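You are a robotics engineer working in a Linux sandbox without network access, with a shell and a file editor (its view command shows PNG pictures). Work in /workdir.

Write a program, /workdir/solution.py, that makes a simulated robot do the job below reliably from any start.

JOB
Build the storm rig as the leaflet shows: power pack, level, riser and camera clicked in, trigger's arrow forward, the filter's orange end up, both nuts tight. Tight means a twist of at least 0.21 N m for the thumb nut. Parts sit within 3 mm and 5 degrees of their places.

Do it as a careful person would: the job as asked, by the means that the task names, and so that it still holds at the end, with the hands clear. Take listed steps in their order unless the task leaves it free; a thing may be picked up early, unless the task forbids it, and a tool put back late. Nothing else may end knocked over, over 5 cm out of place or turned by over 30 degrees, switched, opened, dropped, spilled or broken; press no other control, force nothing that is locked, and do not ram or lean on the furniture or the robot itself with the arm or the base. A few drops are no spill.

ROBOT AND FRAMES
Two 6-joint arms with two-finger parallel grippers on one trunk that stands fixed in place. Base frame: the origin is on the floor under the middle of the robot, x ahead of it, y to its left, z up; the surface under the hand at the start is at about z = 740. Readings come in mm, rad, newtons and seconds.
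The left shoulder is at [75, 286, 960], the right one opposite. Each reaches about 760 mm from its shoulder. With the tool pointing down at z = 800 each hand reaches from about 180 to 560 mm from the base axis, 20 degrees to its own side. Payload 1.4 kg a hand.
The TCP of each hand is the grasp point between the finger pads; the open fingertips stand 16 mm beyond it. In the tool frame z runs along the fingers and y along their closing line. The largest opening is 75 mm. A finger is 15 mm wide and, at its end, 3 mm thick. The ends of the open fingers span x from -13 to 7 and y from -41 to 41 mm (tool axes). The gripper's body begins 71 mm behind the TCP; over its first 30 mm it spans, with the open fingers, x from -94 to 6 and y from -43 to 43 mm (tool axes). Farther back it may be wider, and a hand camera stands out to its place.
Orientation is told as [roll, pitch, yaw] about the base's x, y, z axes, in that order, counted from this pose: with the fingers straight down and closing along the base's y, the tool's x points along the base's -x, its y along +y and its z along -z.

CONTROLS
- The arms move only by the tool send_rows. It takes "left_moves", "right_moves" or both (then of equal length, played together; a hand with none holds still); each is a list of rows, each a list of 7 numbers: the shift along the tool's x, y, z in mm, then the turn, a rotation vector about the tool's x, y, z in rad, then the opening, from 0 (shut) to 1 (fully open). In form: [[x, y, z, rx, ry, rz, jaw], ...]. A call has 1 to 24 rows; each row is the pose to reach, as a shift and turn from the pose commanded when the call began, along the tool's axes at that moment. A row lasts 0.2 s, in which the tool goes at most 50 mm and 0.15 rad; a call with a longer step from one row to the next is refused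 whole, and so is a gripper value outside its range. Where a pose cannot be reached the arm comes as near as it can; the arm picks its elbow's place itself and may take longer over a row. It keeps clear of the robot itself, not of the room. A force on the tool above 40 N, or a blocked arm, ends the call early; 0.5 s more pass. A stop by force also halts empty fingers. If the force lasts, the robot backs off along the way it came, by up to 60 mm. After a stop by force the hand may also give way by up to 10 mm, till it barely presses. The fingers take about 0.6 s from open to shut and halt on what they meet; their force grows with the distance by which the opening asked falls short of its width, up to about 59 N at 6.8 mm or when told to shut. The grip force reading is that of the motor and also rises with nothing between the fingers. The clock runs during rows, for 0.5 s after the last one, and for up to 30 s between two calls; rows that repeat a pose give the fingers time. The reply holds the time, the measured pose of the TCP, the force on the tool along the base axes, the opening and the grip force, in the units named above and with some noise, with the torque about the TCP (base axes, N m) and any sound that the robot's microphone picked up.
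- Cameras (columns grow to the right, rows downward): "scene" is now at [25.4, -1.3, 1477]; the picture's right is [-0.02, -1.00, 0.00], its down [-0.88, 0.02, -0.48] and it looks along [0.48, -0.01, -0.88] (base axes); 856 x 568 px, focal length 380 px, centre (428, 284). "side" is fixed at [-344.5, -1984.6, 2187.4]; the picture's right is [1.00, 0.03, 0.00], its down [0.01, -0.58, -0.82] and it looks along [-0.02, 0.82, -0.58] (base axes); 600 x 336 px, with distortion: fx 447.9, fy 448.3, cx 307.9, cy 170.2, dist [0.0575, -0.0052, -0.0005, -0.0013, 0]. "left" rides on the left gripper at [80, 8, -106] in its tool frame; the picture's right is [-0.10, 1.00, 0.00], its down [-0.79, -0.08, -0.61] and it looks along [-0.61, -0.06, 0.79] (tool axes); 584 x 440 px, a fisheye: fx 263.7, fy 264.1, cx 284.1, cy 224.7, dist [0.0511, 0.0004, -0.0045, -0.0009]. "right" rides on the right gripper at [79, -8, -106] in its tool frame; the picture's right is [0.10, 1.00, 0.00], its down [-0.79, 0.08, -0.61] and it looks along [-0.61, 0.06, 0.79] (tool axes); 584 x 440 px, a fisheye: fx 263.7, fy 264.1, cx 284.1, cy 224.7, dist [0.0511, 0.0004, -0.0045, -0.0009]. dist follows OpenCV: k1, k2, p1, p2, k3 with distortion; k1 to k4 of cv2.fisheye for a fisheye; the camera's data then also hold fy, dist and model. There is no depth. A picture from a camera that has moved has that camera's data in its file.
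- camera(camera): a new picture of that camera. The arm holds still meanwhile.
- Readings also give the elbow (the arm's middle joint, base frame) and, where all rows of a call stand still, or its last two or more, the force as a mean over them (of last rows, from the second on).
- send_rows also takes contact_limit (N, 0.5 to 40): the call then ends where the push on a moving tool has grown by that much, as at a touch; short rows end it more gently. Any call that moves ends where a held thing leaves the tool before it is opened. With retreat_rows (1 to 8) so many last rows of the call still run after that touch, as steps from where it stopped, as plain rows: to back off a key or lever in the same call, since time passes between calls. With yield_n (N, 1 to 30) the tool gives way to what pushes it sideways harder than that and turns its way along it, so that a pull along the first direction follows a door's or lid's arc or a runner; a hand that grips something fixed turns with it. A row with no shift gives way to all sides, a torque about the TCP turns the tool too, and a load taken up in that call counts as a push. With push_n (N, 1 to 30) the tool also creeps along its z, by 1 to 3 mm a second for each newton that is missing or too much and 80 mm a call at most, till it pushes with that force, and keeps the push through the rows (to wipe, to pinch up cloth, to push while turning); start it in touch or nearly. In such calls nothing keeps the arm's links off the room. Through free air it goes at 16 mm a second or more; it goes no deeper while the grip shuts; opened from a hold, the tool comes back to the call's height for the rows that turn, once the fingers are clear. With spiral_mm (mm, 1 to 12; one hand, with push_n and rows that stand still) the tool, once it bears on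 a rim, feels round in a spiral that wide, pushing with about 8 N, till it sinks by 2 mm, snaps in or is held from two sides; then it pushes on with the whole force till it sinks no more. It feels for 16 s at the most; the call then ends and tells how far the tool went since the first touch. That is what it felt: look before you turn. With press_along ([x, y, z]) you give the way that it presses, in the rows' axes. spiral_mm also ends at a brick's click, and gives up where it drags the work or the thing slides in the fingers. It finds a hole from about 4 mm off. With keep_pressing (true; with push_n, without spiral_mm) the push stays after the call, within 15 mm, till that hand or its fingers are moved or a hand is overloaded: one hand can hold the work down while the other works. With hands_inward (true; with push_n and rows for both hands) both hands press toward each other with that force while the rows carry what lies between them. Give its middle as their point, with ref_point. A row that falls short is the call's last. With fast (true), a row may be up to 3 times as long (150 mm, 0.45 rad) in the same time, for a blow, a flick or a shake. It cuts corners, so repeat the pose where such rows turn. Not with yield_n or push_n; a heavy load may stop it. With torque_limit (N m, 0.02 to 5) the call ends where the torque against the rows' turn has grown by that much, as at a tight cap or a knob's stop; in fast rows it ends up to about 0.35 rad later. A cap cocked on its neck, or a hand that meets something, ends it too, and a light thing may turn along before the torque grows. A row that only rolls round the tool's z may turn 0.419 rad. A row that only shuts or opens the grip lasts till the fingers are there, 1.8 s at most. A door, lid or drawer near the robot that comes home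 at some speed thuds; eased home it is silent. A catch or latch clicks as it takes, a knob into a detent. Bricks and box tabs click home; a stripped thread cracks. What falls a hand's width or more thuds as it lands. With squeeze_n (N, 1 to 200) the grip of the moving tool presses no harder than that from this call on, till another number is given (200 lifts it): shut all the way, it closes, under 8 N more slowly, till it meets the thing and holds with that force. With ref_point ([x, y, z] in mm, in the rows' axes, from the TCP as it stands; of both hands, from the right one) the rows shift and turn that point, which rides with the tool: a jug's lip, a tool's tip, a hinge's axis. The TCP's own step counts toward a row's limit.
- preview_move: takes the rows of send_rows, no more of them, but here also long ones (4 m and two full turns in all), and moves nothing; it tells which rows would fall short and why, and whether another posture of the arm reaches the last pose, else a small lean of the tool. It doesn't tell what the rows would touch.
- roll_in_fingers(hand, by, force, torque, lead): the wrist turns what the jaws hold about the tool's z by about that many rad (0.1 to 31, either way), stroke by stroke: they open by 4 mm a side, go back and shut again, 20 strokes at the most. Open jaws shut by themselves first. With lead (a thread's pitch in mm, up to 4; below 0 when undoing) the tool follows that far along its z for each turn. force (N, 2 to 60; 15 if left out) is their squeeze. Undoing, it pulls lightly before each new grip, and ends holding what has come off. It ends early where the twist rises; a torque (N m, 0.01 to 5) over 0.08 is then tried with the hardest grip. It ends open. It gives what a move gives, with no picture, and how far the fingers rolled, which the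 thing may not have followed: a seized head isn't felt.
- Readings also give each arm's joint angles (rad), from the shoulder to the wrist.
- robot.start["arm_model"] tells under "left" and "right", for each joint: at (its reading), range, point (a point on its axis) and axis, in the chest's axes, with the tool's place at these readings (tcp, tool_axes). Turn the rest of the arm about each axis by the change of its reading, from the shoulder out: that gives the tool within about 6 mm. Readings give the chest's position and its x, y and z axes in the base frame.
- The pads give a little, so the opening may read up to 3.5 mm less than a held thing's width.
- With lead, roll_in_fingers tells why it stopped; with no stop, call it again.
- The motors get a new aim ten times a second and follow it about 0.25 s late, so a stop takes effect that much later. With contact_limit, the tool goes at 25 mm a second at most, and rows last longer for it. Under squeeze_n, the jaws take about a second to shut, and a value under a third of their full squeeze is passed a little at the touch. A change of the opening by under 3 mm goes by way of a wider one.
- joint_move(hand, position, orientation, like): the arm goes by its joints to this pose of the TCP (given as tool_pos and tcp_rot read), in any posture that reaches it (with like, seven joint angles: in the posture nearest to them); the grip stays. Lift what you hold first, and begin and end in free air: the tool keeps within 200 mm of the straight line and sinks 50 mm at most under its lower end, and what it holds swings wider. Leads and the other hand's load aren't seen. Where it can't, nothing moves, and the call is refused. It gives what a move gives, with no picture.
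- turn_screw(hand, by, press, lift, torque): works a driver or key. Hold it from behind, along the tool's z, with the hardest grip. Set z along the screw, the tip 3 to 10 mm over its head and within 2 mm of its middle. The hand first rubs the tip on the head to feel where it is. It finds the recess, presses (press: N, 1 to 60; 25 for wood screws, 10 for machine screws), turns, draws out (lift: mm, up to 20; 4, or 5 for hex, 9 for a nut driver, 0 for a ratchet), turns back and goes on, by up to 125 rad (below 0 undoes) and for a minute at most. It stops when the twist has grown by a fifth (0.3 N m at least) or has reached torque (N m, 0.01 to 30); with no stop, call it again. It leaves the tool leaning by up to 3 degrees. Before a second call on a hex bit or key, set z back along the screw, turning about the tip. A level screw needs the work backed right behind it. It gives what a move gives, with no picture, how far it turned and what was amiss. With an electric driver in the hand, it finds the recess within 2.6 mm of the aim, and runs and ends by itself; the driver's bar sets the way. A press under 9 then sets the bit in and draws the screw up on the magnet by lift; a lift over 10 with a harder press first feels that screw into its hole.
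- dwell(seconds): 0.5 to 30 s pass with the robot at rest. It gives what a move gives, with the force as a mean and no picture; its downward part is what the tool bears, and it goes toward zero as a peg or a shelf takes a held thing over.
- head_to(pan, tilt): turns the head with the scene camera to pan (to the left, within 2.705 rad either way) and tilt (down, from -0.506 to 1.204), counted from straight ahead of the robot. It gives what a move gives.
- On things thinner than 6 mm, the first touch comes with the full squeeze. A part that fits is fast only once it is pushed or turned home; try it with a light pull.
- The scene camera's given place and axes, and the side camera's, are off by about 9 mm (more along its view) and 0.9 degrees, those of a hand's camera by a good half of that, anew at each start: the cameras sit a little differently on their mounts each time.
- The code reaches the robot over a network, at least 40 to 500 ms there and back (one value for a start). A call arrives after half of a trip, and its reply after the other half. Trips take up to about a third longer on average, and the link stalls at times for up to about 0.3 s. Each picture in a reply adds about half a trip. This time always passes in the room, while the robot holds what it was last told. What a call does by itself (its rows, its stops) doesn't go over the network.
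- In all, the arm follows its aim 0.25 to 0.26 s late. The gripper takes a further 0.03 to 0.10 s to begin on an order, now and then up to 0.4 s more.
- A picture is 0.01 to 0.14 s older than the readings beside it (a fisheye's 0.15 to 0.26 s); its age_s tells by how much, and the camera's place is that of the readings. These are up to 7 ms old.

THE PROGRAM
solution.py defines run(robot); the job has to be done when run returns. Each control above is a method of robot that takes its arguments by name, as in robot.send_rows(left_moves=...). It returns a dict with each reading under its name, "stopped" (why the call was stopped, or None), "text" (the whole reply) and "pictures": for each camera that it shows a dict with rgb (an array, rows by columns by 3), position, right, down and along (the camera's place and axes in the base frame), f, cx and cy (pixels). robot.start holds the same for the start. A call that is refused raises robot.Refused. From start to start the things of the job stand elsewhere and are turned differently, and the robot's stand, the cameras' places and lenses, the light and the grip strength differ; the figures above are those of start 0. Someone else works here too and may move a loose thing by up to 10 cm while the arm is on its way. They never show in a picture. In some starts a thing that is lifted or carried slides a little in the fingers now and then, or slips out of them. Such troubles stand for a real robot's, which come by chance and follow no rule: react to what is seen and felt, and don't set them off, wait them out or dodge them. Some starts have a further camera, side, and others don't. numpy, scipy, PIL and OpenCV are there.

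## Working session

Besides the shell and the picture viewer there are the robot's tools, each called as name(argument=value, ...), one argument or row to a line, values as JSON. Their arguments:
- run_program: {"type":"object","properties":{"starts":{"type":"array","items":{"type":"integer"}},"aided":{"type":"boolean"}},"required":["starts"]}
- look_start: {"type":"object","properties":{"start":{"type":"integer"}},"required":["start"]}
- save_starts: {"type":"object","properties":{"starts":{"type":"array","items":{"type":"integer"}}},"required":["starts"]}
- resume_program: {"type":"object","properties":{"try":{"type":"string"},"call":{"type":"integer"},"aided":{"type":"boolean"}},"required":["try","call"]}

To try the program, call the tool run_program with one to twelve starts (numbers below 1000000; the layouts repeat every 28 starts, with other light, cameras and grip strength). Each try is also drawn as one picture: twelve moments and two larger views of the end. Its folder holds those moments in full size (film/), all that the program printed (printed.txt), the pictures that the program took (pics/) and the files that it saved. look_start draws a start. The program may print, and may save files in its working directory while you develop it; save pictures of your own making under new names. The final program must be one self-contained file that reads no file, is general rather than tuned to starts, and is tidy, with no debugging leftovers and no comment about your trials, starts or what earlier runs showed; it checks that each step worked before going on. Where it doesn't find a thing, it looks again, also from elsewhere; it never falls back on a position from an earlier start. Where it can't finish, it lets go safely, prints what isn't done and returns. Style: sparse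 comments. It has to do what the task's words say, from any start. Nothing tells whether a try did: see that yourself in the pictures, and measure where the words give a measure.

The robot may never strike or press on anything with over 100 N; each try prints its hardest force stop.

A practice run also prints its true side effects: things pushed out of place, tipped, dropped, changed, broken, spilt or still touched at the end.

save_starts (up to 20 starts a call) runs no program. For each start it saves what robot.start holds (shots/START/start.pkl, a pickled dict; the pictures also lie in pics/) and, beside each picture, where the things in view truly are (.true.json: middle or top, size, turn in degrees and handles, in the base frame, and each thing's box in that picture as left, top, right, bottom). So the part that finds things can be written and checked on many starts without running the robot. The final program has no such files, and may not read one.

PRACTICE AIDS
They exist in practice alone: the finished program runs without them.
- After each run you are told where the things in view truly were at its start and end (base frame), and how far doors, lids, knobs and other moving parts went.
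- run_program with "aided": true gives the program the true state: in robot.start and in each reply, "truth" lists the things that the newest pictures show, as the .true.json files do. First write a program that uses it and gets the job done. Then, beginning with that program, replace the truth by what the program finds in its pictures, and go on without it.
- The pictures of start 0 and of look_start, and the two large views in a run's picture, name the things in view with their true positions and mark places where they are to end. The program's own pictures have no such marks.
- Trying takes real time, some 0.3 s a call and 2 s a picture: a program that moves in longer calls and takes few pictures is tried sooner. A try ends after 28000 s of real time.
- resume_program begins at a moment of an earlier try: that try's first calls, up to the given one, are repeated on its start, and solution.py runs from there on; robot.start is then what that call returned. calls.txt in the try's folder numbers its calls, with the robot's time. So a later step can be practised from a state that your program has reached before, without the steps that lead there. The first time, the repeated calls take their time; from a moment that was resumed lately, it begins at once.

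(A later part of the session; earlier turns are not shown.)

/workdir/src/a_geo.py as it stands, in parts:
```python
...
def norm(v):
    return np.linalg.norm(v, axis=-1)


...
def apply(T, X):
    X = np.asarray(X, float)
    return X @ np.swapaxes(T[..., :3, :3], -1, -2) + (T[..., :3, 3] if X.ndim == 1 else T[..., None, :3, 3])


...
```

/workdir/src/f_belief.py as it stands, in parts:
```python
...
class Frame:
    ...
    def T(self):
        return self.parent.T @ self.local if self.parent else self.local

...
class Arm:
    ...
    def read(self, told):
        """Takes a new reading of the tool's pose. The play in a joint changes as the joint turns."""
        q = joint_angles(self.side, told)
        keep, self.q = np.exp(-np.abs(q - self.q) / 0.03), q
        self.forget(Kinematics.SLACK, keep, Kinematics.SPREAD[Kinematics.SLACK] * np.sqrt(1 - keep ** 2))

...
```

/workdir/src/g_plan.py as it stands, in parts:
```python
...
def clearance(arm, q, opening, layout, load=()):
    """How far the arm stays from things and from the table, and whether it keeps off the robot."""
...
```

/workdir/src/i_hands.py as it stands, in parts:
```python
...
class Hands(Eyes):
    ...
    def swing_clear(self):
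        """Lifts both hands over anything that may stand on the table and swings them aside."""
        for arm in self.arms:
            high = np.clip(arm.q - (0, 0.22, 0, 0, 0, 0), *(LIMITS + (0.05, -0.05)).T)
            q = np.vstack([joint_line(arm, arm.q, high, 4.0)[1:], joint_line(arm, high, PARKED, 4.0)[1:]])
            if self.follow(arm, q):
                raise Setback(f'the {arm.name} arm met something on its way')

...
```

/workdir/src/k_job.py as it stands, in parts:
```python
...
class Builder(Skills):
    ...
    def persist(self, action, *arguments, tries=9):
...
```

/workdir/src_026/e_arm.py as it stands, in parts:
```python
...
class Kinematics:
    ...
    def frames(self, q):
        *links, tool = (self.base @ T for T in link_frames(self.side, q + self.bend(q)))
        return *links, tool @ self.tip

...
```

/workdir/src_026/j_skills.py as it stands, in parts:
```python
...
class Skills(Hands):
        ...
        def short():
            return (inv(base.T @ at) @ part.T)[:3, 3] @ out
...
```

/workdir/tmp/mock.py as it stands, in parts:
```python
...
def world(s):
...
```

```bash
cd /workdir && cat > tmp/nw.py <<'EOF'
import sys
args=sys.argv[1:]; sys.argv=sys.argv[:1]
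exec(open('tmp/mock.py').read())
_route=route
def route(arm,goal,opening,layout,load,floor,risk,rng):
    t=time.time(); r=_route(arm,goal,opening,layout,load,floor,risk,rng)
    if len(load) or r is None:
        ends=np.array([arm.q,goal]); T=arm.kin.frames(ends)[3]
        extra=''
        if r is not None:
            X=apply(arm.kin.frames(r[0])[3],load); extra=f'len {norm(np.diff(X.mean(1),axis=0)).sum():.0f} maxlow {X[...,2].min(1).max()-740:.0f} meanlow {X[...,2].min(1).mean()-740:.0f} minx {X[...,0].mean(1).min():.0f}'
        pr(arm.name,arm.held and short(arm.held),floor,'OK' if r else 'FAIL',T[:,:3,3].round().tolist(),np.array(clearance(arm,ends,opening,layout,load)).round().tolist(),f'{time.time()-t:.1f}s',extra,'' if r else ends.round(1))
    return r
pr=print
for s in map(int,args):
    E,R=world(s)
    try:
        E.attempt=None; E.swing_clear(); E.persist(E.place_plate)
        for step in range(6): E.persist(E.do_step,step,tries=2)
    except Setback as e: pr(e)
EOF
python tmp/nw.py 1 > tmp/a.txt & python tmp/nw.py 0 > tmp/b.txt; wait; cat tmp/a.txt tmp/b.txt
```

```text
left leve 746.0 OK [[494.0, -2.0, 787.0], [280.0, -179.0, 803.0]] [[24.0, 18.0], [20.0, 36.0], [182.0, 30.0]] 0.4s len 311 maxlow 54 meanlow 45 minx 281 
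right pack 746.0 OK [[488.0, -218.0, 798.0], [376.0, -66.0, 820.0]] [[8.0, 20.0], [20.0, 42.0], [224.0, 153.0]] 0.2s len 200 maxlow 48 meanlow 37 minx 375 
left weig 746.0 OK [[325.0, 385.0, 779.0], [346.0, 22.0, 814.0]] [[20.0, 20.0], [20.0, 54.0], [56.0, 111.0]] 1.9s len 496 maxlow 83 meanlow 66 minx 290 
left weig 746.0 FAIL [[583.0, 242.0, 778.0], [390.0, -154.0, 813.0]] [[45.0, 20.0], [20.0, 54.0], [210.0, 67.0]] 6.2s  [[ 0.   1.1  1.   0.9  1.1 -1.2]
 [ 1.   1.1  0.9  0.8  1.9  0.7]]
Setback: there is no free way for the left arm.
left weig 746.0 FAIL [[583.0, 242.0, 778.0], [390.0, -154.0, 813.0]] [[45.0, 20.0], [20.0, 54.0], [210.0, 67.0]] 6.7s  [[ 0.   1.1  1.   0.9  1.1 -1.2]
 [ 1.   1.1  0.9  0.8  1.9  0.7]]
Setback: there is no free way for the left arm.
too many setbacks
left nut 746.0 FAIL [[238.0, 5.0, 779.0], [428.0, 456.0, 781.0]] [[45.0, 33.0], [20.0, 22.0], [16.0, 153.0]] 9.4s  [[ 1.1  0.7  1.8  0.7  1.6 -0.6]
 [-0.4  0.9  1.4  0.9  1.6 -0.3]]
Setback: there is no free way for the left arm.
left nut 746.0 OK [[238.0, 5.0, 779.0], [382.0, 466.0, 781.0]] [[45.0, 45.0], [20.0, 22.0], [16.0, 110.0]] 7.1s len 544 maxlow 62 meanlow 51 minx 240 
right leve 746.0 OK [[235.0, -101.0, 787.0], [329.0, -128.0, 803.0]] [[38.0, 20.0], [20.0, 36.0], [19.0, 79.0]] 0.1s len 112 maxlow 45 meanlow 36 minx 237 
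right pack 746.0 OK [[571.0, -197.0, 798.0], [278.0, -524.0, 800.0]] [[6.0, 45.0], [20.0, 22.0], [233.0, 77.0]] 3.1s len 660 maxlow 146 meanlow 104 minx 281 
right pack 746.0 OK [[282.0, -523.0, 798.0], [390.0, 9.0, 820.0]] [[45.0, 20.0], [20.0, 42.0], [86.0, 143.0]] 3.6s len 804 maxlow 150 meanlow 105 minx 281 
right weig 746.0 OK [[558.0, -14.0, 778.0], [336.0, 88.0, 813.0]] [[20.0, 20.0], [20.0, 54.0], [188.0, 26.0]] 0.4s len 279 maxlow 69 meanlow 52 minx 339 
left None 835.0 FAIL [[76.0, 527.0, 1005.0], [650.0, 208.0, 797.0]] [[45.0, 29.0], [248.0, 42.0], [56.0, 223.0]] 1.9s  [[-1.5 -0.1  1.8  1.3  1.6  0. ]
 [ 0.1  1.   1.3  0.1  1.5 -0. ]]
left None 740.0 FAIL [[76.0, 527.0, 1005.0], [650.0, 208.0, 797.0]] [[45.0, 29.0], [248.0, 42.0], [56.0, 223.0]] 5.9s  [[-1.5 -0.1  1.8  1.3  1.6  0. ]
 [ 0.1  1.   1.3  0.1  1.5 -0. ]]
Setback: there is no free way for the left arm.
left None 835.0 FAIL [[76.0, 527.0, 1005.0], [655.0, 207.0, 801.0]] [[45.0, 31.0], [248.0, 46.0], [56.0, 212.0]] 2.0s  [[-1.5 -0.1  1.8  1.3  1.6  0. ]
 [ 0.1  1.1  1.   0.4  1.5 -0. ]]
left weig 746.0 FAIL [[688.0, 201.0, 778.0], [427.0, -76.0, 812.0]] [[45.0, 20.0], [20.0, 54.0], [178.0, 110.0]] 5.7s  [[ 0.2  1.3  0.6  0.5  1.5 -0. ]
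 [ 0.9  1.1  0.8  1.1  2.2  1.4]]
Setback: there is no free way for the left arm.
too many setbacks
```

```bash
cd /workdir && ls && wc -l src/*.py
```

```text
dev.py
kin.py
mk.py
mkres.py
mv0.py
pics
rec.py
runs
shots
show.py
solution.py
src
src_026
start0
tmp
vis.py
   115 src/a_geo.py
   201 src/b_shape.py
   159 src/c_parts.py
   278 src/d_view.py
   119 src/e_arm.py
   134 src/f_belief.py
   464 src/g_plan.py
   375 src/h_eyes.py
   133 src/i_hands.py
   356 src/j_skills.py
   379 src/k_job.py
  2713 total
```

```bash
cd /workdir && cat src/g_plan.py
```

```text
# ---------------------------------------------------------------- planning

Way = namedtuple('Way', 'cost arm grip')
Meeting = namedtuple('Meeting', 'cost give take hold T')
Ghost = namedtuple('Ghost', 'shape number')
BACK_OFF, NUT_BACK_OFF, HOVER, CRUISE, HANDS_APART = 55.0, 28.0, 10.0, 18.0, 6.0


def open_for(grip, play=9.0):
    return min(FULL_OPENING, grip.width + 2 * play)


@lru_cache(None)
def usable_grips(kind):
    """The grips at which the hand touches the part with its pads alone."""
    def free(grip, opening, backs, least):
        balls = hand_balls(opening)
        X = apply(backed(grip.T, np.array(backs)), balls[:, :3])
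        return (kind.shape.distance(X.reshape(-1, 3)).reshape(len(backs), -1) - balls[:, 3]).min() > least
    return [g for g in kind.grips if free(g, g.width + 1, [0], 0) and free(g, open_for(g), range(0, 60, 8), 1.5)]


def distances(layout, X, r, horizon=45.0):
    """From balls at X (..., 3) to the table and to a layout: {thing: (pose, doubt)}."""
    shape, r = X.shape[:-1], np.broadcast_to(r, X.shape[:-1]).ravel()
    X = X.reshape(-1, 3)
    d = np.full(len(X), horizon)
    for thing, (T, doubt) in layout.items():
        s = thing.shape
        local = (X - T[:3, 3]) @ T[:3, :3]
        outside = np.maximum(s.lo - local, local - s.hi)
        near = np.flatnonzero(np.maximum(np.maximum(outside[:, 0], outside[:, 1]), outside[:, 2]) - r - doubt < d)
        if len(near):
            d[near] = np.minimum(d[near], s.distance(local[near]) - r[near] - doubt)
    return d.reshape(shape)


def arm_balls(arm, q, opening, load=()):
    """Places (n, m, 3) and radii of the balls that fill the hand, its load, the wrist and the forearm."""
    upper, fore, wrist, tool = arm.kin.frames(q)
    hand = np.vstack([hand_balls(opening), np.c_[np.reshape(load, (-1, 3)), np.zeros(len(load))]])
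    groups = ((tool, hand), (wrist, WRIST_BALLS), (fore, FOREARM_BALLS))
    X = np.concatenate([apply(T, B[:, :3]) for T, B in groups], 1)
    return X, np.concatenate([B[:, 3] for _, B in groups]), len(hand), (upper[:, :3, 3], fore[:, :3, 3])


def body(arm, q, opening):
    """An arm as a layout."""
    links = UPPER_BALLS, FOREARM_BALLS, WRIST_BALLS, hand_balls(opening)
    return {Ghost(Balls(balls), 0): place for balls, place in zip(links, zip(arm.kin.frames(q), (20, 20, 15, 0)))}


def clearance(arm, q, opening, layout, load=()):
    """How far the arm stays from things and from the table, and whether it keeps off the robot."""
    X, r, hand, upper_arm = arm_balls(arm, q, opening, load)
    things, table = distances(layout, X, r).min(1), (X[..., 2] - r).min(1) - TABLE
    own = [SHELF.distance(X.reshape(-1, 3)).reshape(X.shape[:2]) - r - 9,
           segment_distance(X, (-60, 0, 800), (-60, 0, 1600)) - r - 60,
           segment_distance(X[:, :hand], *upper_arm) - r[:hand] - 38]
    own += [segment_distance(X[:, :hand + 1], (60, y, 860), (60, y, 958)) - r[:hand + 1] - 72 for y in (-300, 300)]
    return things, table, np.min([d.min(1) for d in own], 0)


def grip_costs(arm, grip, kind, T, layout, offsets, play=9.0, margin=1.0, back=BACK_OFF):
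    """For each twin of a part at T: the cost of holding it by `grip`, also when it is moved by `offsets`."""
    tools = kind.twins @ grip.T
    backs = backed(tools[:, None], back * np.array([0.35, 0.7, 1]))
    carried = pose(offsets) @ tools[:, None]
    q = arm.kin.joints(T @ np.concatenate([carried, pose(offsets[0]) @ backs], 1))
    room = joint_room(q).min(1)
    costs, fit = np.full(len(tools), np.inf), np.flatnonzero(room > 0.045 * margin)
    if len(fit):
        things, table, own = (d.reshape(len(fit), -1).min(1)
                              for d in clearance(arm, q[fit].reshape(-1, 6), open_for(grip, play), layout))
        cost = grip.cost + 2 * np.clip(1 - room[fit] / 0.35, 0, 1) ** 2 + 3 * np.clip(1 - things / 14, 0, 1) ** 2
        costs[fit] = np.where(np.min([things, table, own], 0) > 5 * margin - 3.5, cost, np.inf)
    return costs


def lift_offsets(kind):
    return np.outer([0, 0.5, 1], (kind.lift + HOVER) * EZ)


def seat_offsets(kind):
    start = kind.entry + HOVER * unit(kind.entry)
    return np.array([kind.drop * EZ, (kind.drop * EZ + start) / 2, start, start + 10 * EZ])


def pick_costs(arm, grip, kind, T, layout, margin=1.0):
    return grip_costs(arm, grip, kind, T, layout, lift_offsets(kind) @ T[:3, :3], 9.0, margin)


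def seat_costs(arm, grip, kind, T, layout, margin=1.0):
    back = NUT_BACK_OFF if kind is NUT else BACK_OFF
    return grip_costs(arm, grip, kind, T, layout, seat_offsets(kind), 4.0, margin, back)


def ways(costs, arms, kind, T, layout, fine=False):
    """The cost of each (arm, grip) that works at T."""
    found = {(arm, grip): costs(arm, grip, kind, T, layout).min()
             for arm in arms for grip in usable_grips(kind) if grip.fine or not fine}
    return {key: cost for key, cost in found.items() if np.isfinite(cost)}


def can_pick(arms, kind, T, layout):
    """Whether a part at T can be taken with some room to spare."""
    layout = {thing: (place, doubt + 6) for thing, (place, doubt) in layout.items()}
    return any(np.isfinite(pick_costs(arm, grip, kind, T, layout, 1.2).min())
               for grip in sorted(usable_grips(kind), key=lambda grip: grip.cost) for arm in arms)


def roomy(arm, tools, opening, layout):
    """Which of many tool poses the arm can take, and what their lack of room costs."""
    q = arm.kin.joints(tools)
    index = np.flatnonzero(joint_room(q) > 0.06)[:1500]
    things, table, own = clearance(arm, q[index], opening, layout)
    cost = 3 * np.clip(1 - things / 20, 0, 1) ** 2 + 2 * np.clip(1 - joint_room(q[index]) / 0.35, 0, 1) ** 2
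    free = np.min([things, table, own], 0) > 2
    return index[free], cost[free]


def pinches(kind, grip, slack=7):
    """Whether both fingertips would bear on the part, and nothing else of the hand."""
    def gaps(opening):
        balls = hand_balls(opening)
        return kind.shape.distance(apply(grip.T, balls[:, :3])) - balls[:, 3], balls
    inside, balls = gaps(grip.width - 4)
    pads = [(inside < 0) & (balls[:, 2] > -10) & (side * balls[:, 1] > 0) for side in (-1, 1)]
    return (min(pad.sum() for pad in pads) > 2 and gaps(grip.width + slack)[0].min() > 0
            and gaps(open_for(grip))[0].min() > 2)


@lru_cache(None)
def any_grips(kind, count=3000):
    """Grips from all sides, each across one of the part's solids."""
    shape, rng, grips = kind.shape, np.random.default_rng(0), []
    sizes = np.sort(shape.halves, 1)[:, 1:].prod(1)
    for i in rng.choice(len(sizes), count, p=sizes / sizes.sum()):
        half, axis = shape.halves[i], rng.integers(3)
        point = rng.uniform(-half, half) * (np.arange(3) != axis) * (EZ if shape.radii[i] and axis < 2 else 1)
        T = (inv(shape.to_blocks[i]) @ spin(2, rng.uniform(-PI, PI) * (shape.radii[i] > 0))
             @ pose(point, np.roll(np.eye(3), axis - 1, 0)) @ spin(2, PI * rng.integers(2)) @ spin(1, rng.uniform(-PI, PI)))
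        grip = Grip(backed(T, 8), 2 * half[axis], False, 4 + (0.01 + 0.2 * kind.mass) * norm(T[:3, 3] - shape.middle))
        if grip.width < 68 and pinches(kind, grip, 1.5):
            grips.append(grip)
    return grips


def odd_ways(arms, kind, T, layout, rng, count=30000):
    """Like `ways`, with grips from any side and a little askew, for a part that is hard to get at."""
    bases, found = usable_grips(kind) + any_grips(kind), {}
    base = rng.integers(len(bases), size=count)
    wobble = rng.uniform(-1, 1, (count, 6)) * rng.uniform(size=(count, 1)) ** 0.5
    tools = backed(backed(rng.choice(kind.twins, count) @ np.array([grip.T for grip in bases])[base], -8)
                   @ twist(wobble * (8, 0, 4, 0.15, 0.35, 0.2)), 8)
    extra = np.maximum(4, [grip.cost for grip in bases])[base] + 1.5 * norm(wobble[:, [0, 3, 5]])
    for arm in arms:
        index, cost = roomy(arm, T @ tools, min(open_for(grip) for grip in kind.grips), layout)
        grips = (Grip(tools[i], bases[base[i]].width, False, extra[i]) for i in index[np.argsort(cost + extra[index])])
        for grip in itertools.islice((grip for grip in grips if pinches(kind, grip)), 60):
            found[arm, grip] = pick_costs(arm, grip, kind, T, layout).min()
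    return {key: cost for key, cost in found.items() if np.isfinite(cost)}


def best_way(first, second):
    both = [Way(first[key] + second[key], *key) for key in first if key in second]
    return min(both, key=lambda way: way.cost, default=None)


def reach_costs(kind, keys, poses, offsets):
    """A quick bound from reach alone: the cost (poses, keys) of each (arm, grip)."""
    costs = np.empty((len(poses), len(keys)))
    for i, (arm, grip) in enumerate(keys):
        tools = pose(offsets[[0, -1]])[:, None] @ kind.twins[::2 if kind.round else 1] @ grip.T
        room = joint_room(arm.kin.joints(poses[:, None, None] @ tools)).min(1).max(1)
        costs[:, i] = np.where(room > 0.05, grip.cost + 2 * np.clip(1 - room / 0.35, 0, 1) ** 2, np.inf)
    return costs


def without(layout, *things):
    return {t: place for t, place in layout.items() if isinstance(t, Ghost) or not any(map(t.rides_on, things))}


def footprint(shape):
    points = shape.skin[np.unique(np.round(shape.skin[:, :2] / 16), axis=0, return_index=True)[1]]
    return points * (1, 1, 0)


def flat_distances(layout, X):
    """From points to the outlines of things, as seen from above."""
    d = np.full(X.shape[:-1], np.inf)
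    for thing, (T, doubt) in layout.items():
        x, y, _ = T[:3, np.abs(T[2, :3]).argmin()]
        axes = spin(2, np.arctan2(y, x))[:3, :2]
        own, local = apply(T, thing.shape.skin) @ axes, X @ axes
        outside = np.maximum(own.min(0) - local, local - own.max(0))
        d = np.minimum(d, norm(np.maximum(outside, 0)) + np.minimum(outside.max(-1), 0) - doubt)
    return d


def fall_risk(X, layout, table):
    """How badly a part would land if it slipped at these points."""
    beyond = np.maximum(table[0] - X[..., :2], X[..., :2] - table[1]).max(-1)
    return (X[..., 2] - TABLE) / 50 + 3 * (flat_distances(layout, X) < 15) + np.clip(12 + beyond / 5, 0, 25)


def free_spots(kind, layout, table, rng, count=250):
    """Poses on the table with room around them, and how much."""
    x, y = rng.uniform(np.maximum(table[0], (200, -800)), np.minimum(table[1], (620, 800)), (count * 8, 2)).T
    poses = standing(x, y, rng.uniform(-PI, PI, len(x)))
    X = apply(poses, footprint(kind.shape))
    inside = np.minimum(X[..., :2] - table[0], table[1] - X[..., :2]).min((1, 2))
    room = np.minimum(flat_distances(layout, X).min(1), np.minimum(inside, X[..., 0].min(1) - 190) + 5)
    keep = np.flatnonzero(room > 18)[:count]
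    return poses[keep], room[keep]


def stopover(kind, first, second, layout, later, table, rng):
    """A spot that one of the `first` ways can serve, and one of the `second` can take from with `later` in place."""
    layouts = layout, {**layout, **later}
    spots, room = free_spots(kind, layouts[1], table, rng)
    if not (first and second and len(spots)):
        return None, None
    sides = [sorted(found, key=found.get)[:14] for found in (first, second)]
    bounds = [reach_costs(kind, keys, spots, lift_offsets(kind)) + [found[key] for key in keys]
              for found, keys in zip((first, second), sides)]
    extra = 2 * np.clip(1 - room / 60, 0, 1)
    bound = bounds[0].min(1) + bounds[1].min(1) + extra
    best = np.inf, None, None
    for i in np.argsort(bound)[:40]:
        if bound[i] >= best[0] - 0.5:
            break
        put, take = (best_way(found, {key: pick_costs(*key, kind, spots[i], things, 1.2).min()
                                      for key in (keys[j] for j in np.argsort(b[i])[:4])})
                     for found, keys, b, things in zip((first, second), sides, bounds, layouts))
        if put.cost + take.cost + extra[i] < best[0]:
            best = put.cost + take.cost + extra[i], put._replace(cost=put.cost + take.cost), spots[i]
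    return best[1:]


def sets_upright(kind, grip):
    balls = hand_balls(open_for(grip))
    return kind not in RACKED and grip.T[2, 2] < -0.85 and (apply(grip.T, balls[:, :3])[:, 2] - balls[:, 3]).min() > 2.5


def hand_gap(give, take):
    """How far two hands stay apart while one closes in on a part and the other then leaves it."""
    def between(staying, moving):
        near, far = Balls(hand_balls(staying.width)), hand_balls(open_for(moving))
        X = apply(inv(staying.T) @ backed(moving.T, np.array([0, 10, 25, BACK_OFF])), far[:, :3])
        return (near.distance(X.reshape(-1, 3)).reshape(4, -1) - far[:, 3]).min()
    return min(between(give, take), between(take, give))


def meeting(kind, first, second, layout, table, rng, count=3000):
    """How one of the `first` ways can pass a part to one of the `second` in the air; None if none can."""
    poses = pose(rng.uniform((250, -220, TABLE + 60), (520, 220, TABLE + 320), (count, 3)),
                 Rotation.from_quat(rng.normal(size=(count, 4))).as_matrix())
    risk, poses = 0.4 * fall_risk(poses[:, :3, 3], layout, table), poses @ pose(-kind.shape.middle)
    layout = {thing: (T, doubt + 12) for thing, (T, doubt) in layout.items()}
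    pairs = [(first[a] + second[b], a, b, twin) for a in first for b in second if a[0] is not b[0]
             for twin in kind.twins[rng.permutation(len(kind.twins))[:6]]]
    found, tried = [], 0
    for k in np.argsort([pair[0] + rng.uniform(0, 4) for pair in pairs])[:1500]:
        cost, (giver, give), (taker, take), twin = pairs[k]
        hold = replace(take, T=twin @ take.T)
        apart = hand_gap(give, hold)
        if apart < HANDS_APART:
            continue
        q, p = (arm.kin.joints(poses[:, None] @ backed(grip.T, np.array([0, 0.5, 1]) * BACK_OFF))
                for arm, grip in ((giver, give), (taker, hold)))
        room = np.minimum(joint_room(q), joint_room(p)).min(1)
        costs = cost + 20 / apart + np.where(room > 0.12, risk + 3 * np.clip(1 - room / 0.4, 0, 1) ** 2, np.inf)
        load = apply(inv(give.T), kind.shape.skin)
        for i in np.argsort(costs)[:min(12, np.isfinite(costs).sum())]:
            mine = clearance(giver, q[i], open_for(give), {**layout, **body(taker, p[i, 0], take.width)}, load)
            yours = clearance(taker, p[i], open_for(take), {**layout, **body(giver, q[i, 0], give.width)})
            if (np.min([mine, yours], (0, 2)) > (HANDS_APART - 2, 20, 10)).all():
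                found.append(Meeting(costs[i], Way(costs[i], giver, give), Way(0, taker, take), hold.T, poses[i]))
                break
        tried += 1
        if len(found) >= 8 or tried >= 60:
            break
    return min(found, key=lambda plan: plan.cost, default=None)


def drag_plan(arms, kind, T, layout, rng, count=20000):
    """How shut fingertips can draw a flat part to where it can be picked up: the way, and the shift."""
    heading, lean, roll = rng.uniform((-PI, 0, -PI), (PI, 1.15, PI), (count, 3)).T
    tools = pose(kind.top) @ spin(2, heading) @ spin(1, lean) @ TOOL_DOWN @ spin(2, roll) @ pose(-FINGER[0, 0] * EZ)
    shifts = [length * np.array([np.cos(a), np.sin(a), 0]) for length in (50, 80, 120, 160) for a in np.arange(0, 6.2, 0.3)]
    hooks = sorted((cost + lean[i], k, i) for k, arm in enumerate(arms) for i, cost in zip(*roomy(arm, T @ tools, 0, layout)))
    for shift in shifts:
        path = pose(np.outer(np.linspace(0, 1, 9), shift)) @ T
        if (flat_distances(layout, apply(path[1:], footprint(kind.shape))).min() > 8
                and can_pick(arms, kind, path[-1], layout)):
            for cost, k, i in hooks[:30]:
                poses = np.concatenate([path @ tools[i], raised(path[[0, -1]], 25) @ tools[i]])
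                if len(roomy(arms[k], poses, 0, layout)[0]) == len(poses):
                    return Way(cost, arms[k], Grip(tools[i], 0, False, cost)), shift
    return None, None


def joint_line(arm, a, b, step=9.0):
    ends = arm.told(np.array([a, b]))
    length = norm(ends[0, :3, 3] - ends[1, :3, 3]) + 150 * norm(b - a)
    return np.linspace(a, b, int(length / step) + 2)


def waypoints(arm, ends, count, rng):
    """Joint readings through which a way between two ends may lead."""
    A, B = arm.kin.frames(ends)[3]
    lifted = [raised(backed(T, back), height)
              for T in (A, B) for back, height in ((0, 12), (0, 30), (0, 70), (0, 130), (50, 0), (90, 40))]
    mixed = ends[0] + rng.uniform(-0.15, 1.15, (count, 1)) * (ends[1] - ends[0])
    level = arm.kin.frames(mixed)[3]
    level[:, :2, 3] += rng.normal(size=(count, 2)) * 50
    level[:, 2, 3] = rng.uniform(min(A[2, 3], B[2, 3]), max(A[2, 3], B[2, 3]) + 40, count)
    mixed += rng.normal(size=(count, 6)) * 0.25 - rng.uniform(size=(count, 1)) * (0, 0.7, 0.3, -0.5, 0, 0)
    nodes = np.vstack([arm.kin.joints(np.vstack([lifted, level])), mixed])
    return nodes[joint_room(nodes) > 0.03]


def route(arm, goal, opening, layout, load, floor, risk, rng):
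    """Joint readings that lead the arm to `goal`, closely spaced, and the room at each; None if there is no way."""
    ends = np.array([arm.q, goal])
    tips = arm.kin.frames(ends)[3]

    def rooms(q):
        things, table, own = clearance(arm, q, opening, layout, load)
        return np.stack([things, table + TABLE - floor, own + CRUISE], 1)
    at_ends = rooms(ends)

    def fits(q):
        away = norm(arm.kin.frames(q)[3][:, None, :3, 3] - tips[:, :3, 3])
        needed = np.minimum(CRUISE, (at_ends - 1.5 + np.maximum(away - 10, 0)[..., None] * (0.25, 0.5, 0.25)).min(1))
        return (rooms(q) >= needed).all(1)

    for count in (50, 130) if len(load) else (0, 30, 120)[:2 if floor > TABLE else 3]:
        nodes = waypoints(arm, ends, count, rng)
        nodes = np.vstack([ends, nodes[fits(nodes)] if len(nodes) else nodes])
        lengths = norm((nodes[:, None] - nodes) * (1, 1, 0.8, 0.5, 0.5, 0.4)) + 0.05
        if len(load):
            X = apply(arm.kin.frames((nodes[:, None] + nodes) / 2)[3], load.mean(0))
            risks = risk(X)
            halves = norm(X - np.diagonal(X).T) * (risks + np.diagonal(risks)) / 600
            lengths += halves + halves.T
        passed = set()
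        for _ in range(40 + 2 * count):
            before = dijkstra(lengths, indices=1, return_predecessors=True)[1]
            if before[0] < 0:
                break
            chain = [0]
            while chain[-1] != 1:
                chain.append(before[chain[-1]])
            for a, b in zip(chain, chain[1:]):
                if (a, b) not in passed and not fits(joint_line(arm, nodes[a], nodes[b])).all():
                    lengths[a, b] = lengths[b, a] = np.inf
                    break
                passed.add((a, b))
            else:
                path = np.vstack([joint_line(arm, nodes[a], nodes[b], 4.0)[1:] for a, b in zip(chain, chain[1:])])
                return path, (rooms(path)[:, :2] + (0, floor - TABLE)).min(1)
    return None


def steps_of(kind):
    return [step for step, (what, _, _) in enumerate(STEPS) if what is kind]


def place_on_plate(step):
    _, under, at = STEPS[step]
    return pose(at) if under is None else place_on_plate(under) @ pose(at)


def lane(arm, T):
    """A layout that keeps the table free between an arm and a part."""
    line = np.array([60, -300 * arm.side, TABLE]) - T[:3, 3]
    return {Ghost(Shape([box(GREY, (-80, 300), 220, (0, 1))], 50), -1): (standing(*T[:2, 3], np.arctan2(line[1], line[0])), 0)}


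def rig_before(step, plate):
    """The layout of the parts that sit on the plate when a step comes."""
    return {Ghost(STEPS[s][0].shape, s): (plate @ place_on_plate(s), 1.0) for s in range(step)}


def slide(A, B, steps):
    """Poses on the table that lead from A to B."""
    s = np.linspace(0, 1, steps)
    x, y, z = (A[:3, 3] + np.outer(s, B[:3, 3] - A[:3, 3])).T
    return standing(x, y, yaw_of(A) + s * wrap(yaw_of(B) - yaw_of(A)), z)


def plate_way(arms, path, layout):
    found = [Way(max(grip_costs(arm, grip, PLATE, T, layout, np.array([0 * EZ, 8 * EZ]))[0] for T in path), arm, grip)
             for arm in arms for grip in usable_grips(PLATE)
             if joint_room(arm.kin.joints(path @ grip.T)).min() > 0.1]
    return min((way for way in found if np.isfinite(way.cost)), key=lambda way: way.cost, default=None)


def wrist_play(arm, seats):
    """Over how many rad the hand can turn a nut at each of these seats, if it can bring one there."""
    tools = pose(seat_offsets(NUT)[[0, -1]])[:, None] @ NUT.twins @ usable_grips(NUT)[0].T
    free = (joint_room(arm.kin.joints(seats[:, None, None] @ tools)) > 0.08).sum(-1)
    return free[:, 0] * (free[:, 1] > 1) * NUT.period


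def pairing_cost(picks, seats):
    """The least total cost of taking like parts to their seats. Each entry holds the costs (..., keys)."""
    return np.min([sum((a + b).min(-1) for a, b in zip(order, seats)) for order in itertools.permutations(picks)], 0)


def reach_bound(arms, poses, layout):
    """For each pose of the plate: what reach alone adds to the cost of the later steps."""
    cost = 0
    for kind in (HOLDER, TRIGGER, *FILTERS, POST, ROOF):
        keys = [(arm, grip) for arm in arms for grip in usable_grips(kind) if grip.fine]
        seats = [reach_costs(kind, keys, poses @ place_on_plate(step), seat_offsets(kind)) for step in steps_of(kind)]
        picks = [np.minimum(reach_costs(kind, keys, part.T[None], lift_offsets(kind)), 50 if part.parent else 2.5)
                 for part in layout if part.kind is kind]
        cost = cost + pairing_cost(picks, seats)
    return cost


def racked_cost(arms, T, layout):
    """The cost of the parts that go from their stands to the plate at T, since they cannot be set down on the way."""
    cost, fixed = 0, {thing: place for thing, place in layout.items() if thing.parent or not thing.kind.grips}
    for kind in (*FILTERS, POST):
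        keys = [(arm, grip) for arm in arms for grip in usable_grips(kind)]
        picks = [ways(pick_costs, arms, kind, part.T, without(fixed, part)) for part in layout if part.kind is kind]
        seats = [ways(seat_costs, arms, kind, T @ place_on_plate(step), rig_before(step, T)) for step in steps_of(kind)]
        cost += pairing_cost(*([np.array([found.get(key, 25) for key in keys]) for found in side] for side in (picks, seats)))
    return cost


def plate_plan(arms, plate, layout, table):
    """Where the plate should lie for the hands to reach every seat, and which parts lie in its way."""
    here, yaws = plate.T, np.radians([-135, -120, -105, -90, -75, -60, -45])
    x, y, yaw = grid(np.arange(max(table[0][0] + 95, 300), 470, 20), np.arange(-420, 161, 20), [*yaws, yaw_of(here)]).T
    poses = np.vstack([here[None], standing(x, y, yaw)])
    play = np.min([np.max([wrist_play(arm, poses @ place_on_plate(step)) for arm in arms], 0) for step in steps_of(NUT)], 0)
    poses, play = poses[play > 1.9], play[play > 1.9]
    paths = np.array([slide(here, T, 9) for T in poses])
    moved = norm((poses - here).reshape(-1, 16)) > 0
    cost = (moved + norm(poses[:, :3, 3] - here[:3, 3]) / 250 + np.abs(wrap(yaw_of(poses) - yaw_of(here)))
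            + np.minimum(4, 3 * wrap(yaw_of(poses) + PI / 2) ** 2) + 2 * np.clip(3.4 - play, 0, None))
    corners = apply(poses, grid([-125, 125], [-85, 85], [0]))[..., :2]
    cost[moved & (np.minimum(corners - np.maximum(table[0], (195, -1000)), table[1] - corners).min((1, 2)) < 0)] = np.inf
    in_way = {}
    for thing, (T, doubt) in without(layout, plate).items():
        local = apply(inv(paths[:, 1:]), apply(T, footprint(thing.shape)))
        in_way[thing] = moved & ((np.abs(local[..., :2]) - (125, 85)).max(-1).min((1, 2)) < 10 + doubt)
        shiftable = thing.kind.grips and thing.parent is None
        cost[in_way[thing]] += 1.3 + (thing.shape.reach / 60) ** 2 if shiftable else np.inf
    index = np.flatnonzero(np.isfinite(cost))
    cost[index] += reach_bound(arms, poses[index], layout)
    found = []
    for i in sorted(index, key=cost.__getitem__)[:150]:
        blockers = [thing for thing in in_way if in_way[thing][i]]
        if not moved[i] or plate_way(arms, paths[i], without(layout, plate, *blockers)):
            found.append((cost[i] + 0.7 * racked_cost(arms, poses[i], layout), poses[i], blockers))
        if len(found) >= 30 or len(found) >= 8 and min(f[0] for f in found) < cost[i] + 12:
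            break
    return min(found, key=lambda f: f[0], default=(0, here, []))[1:]
```

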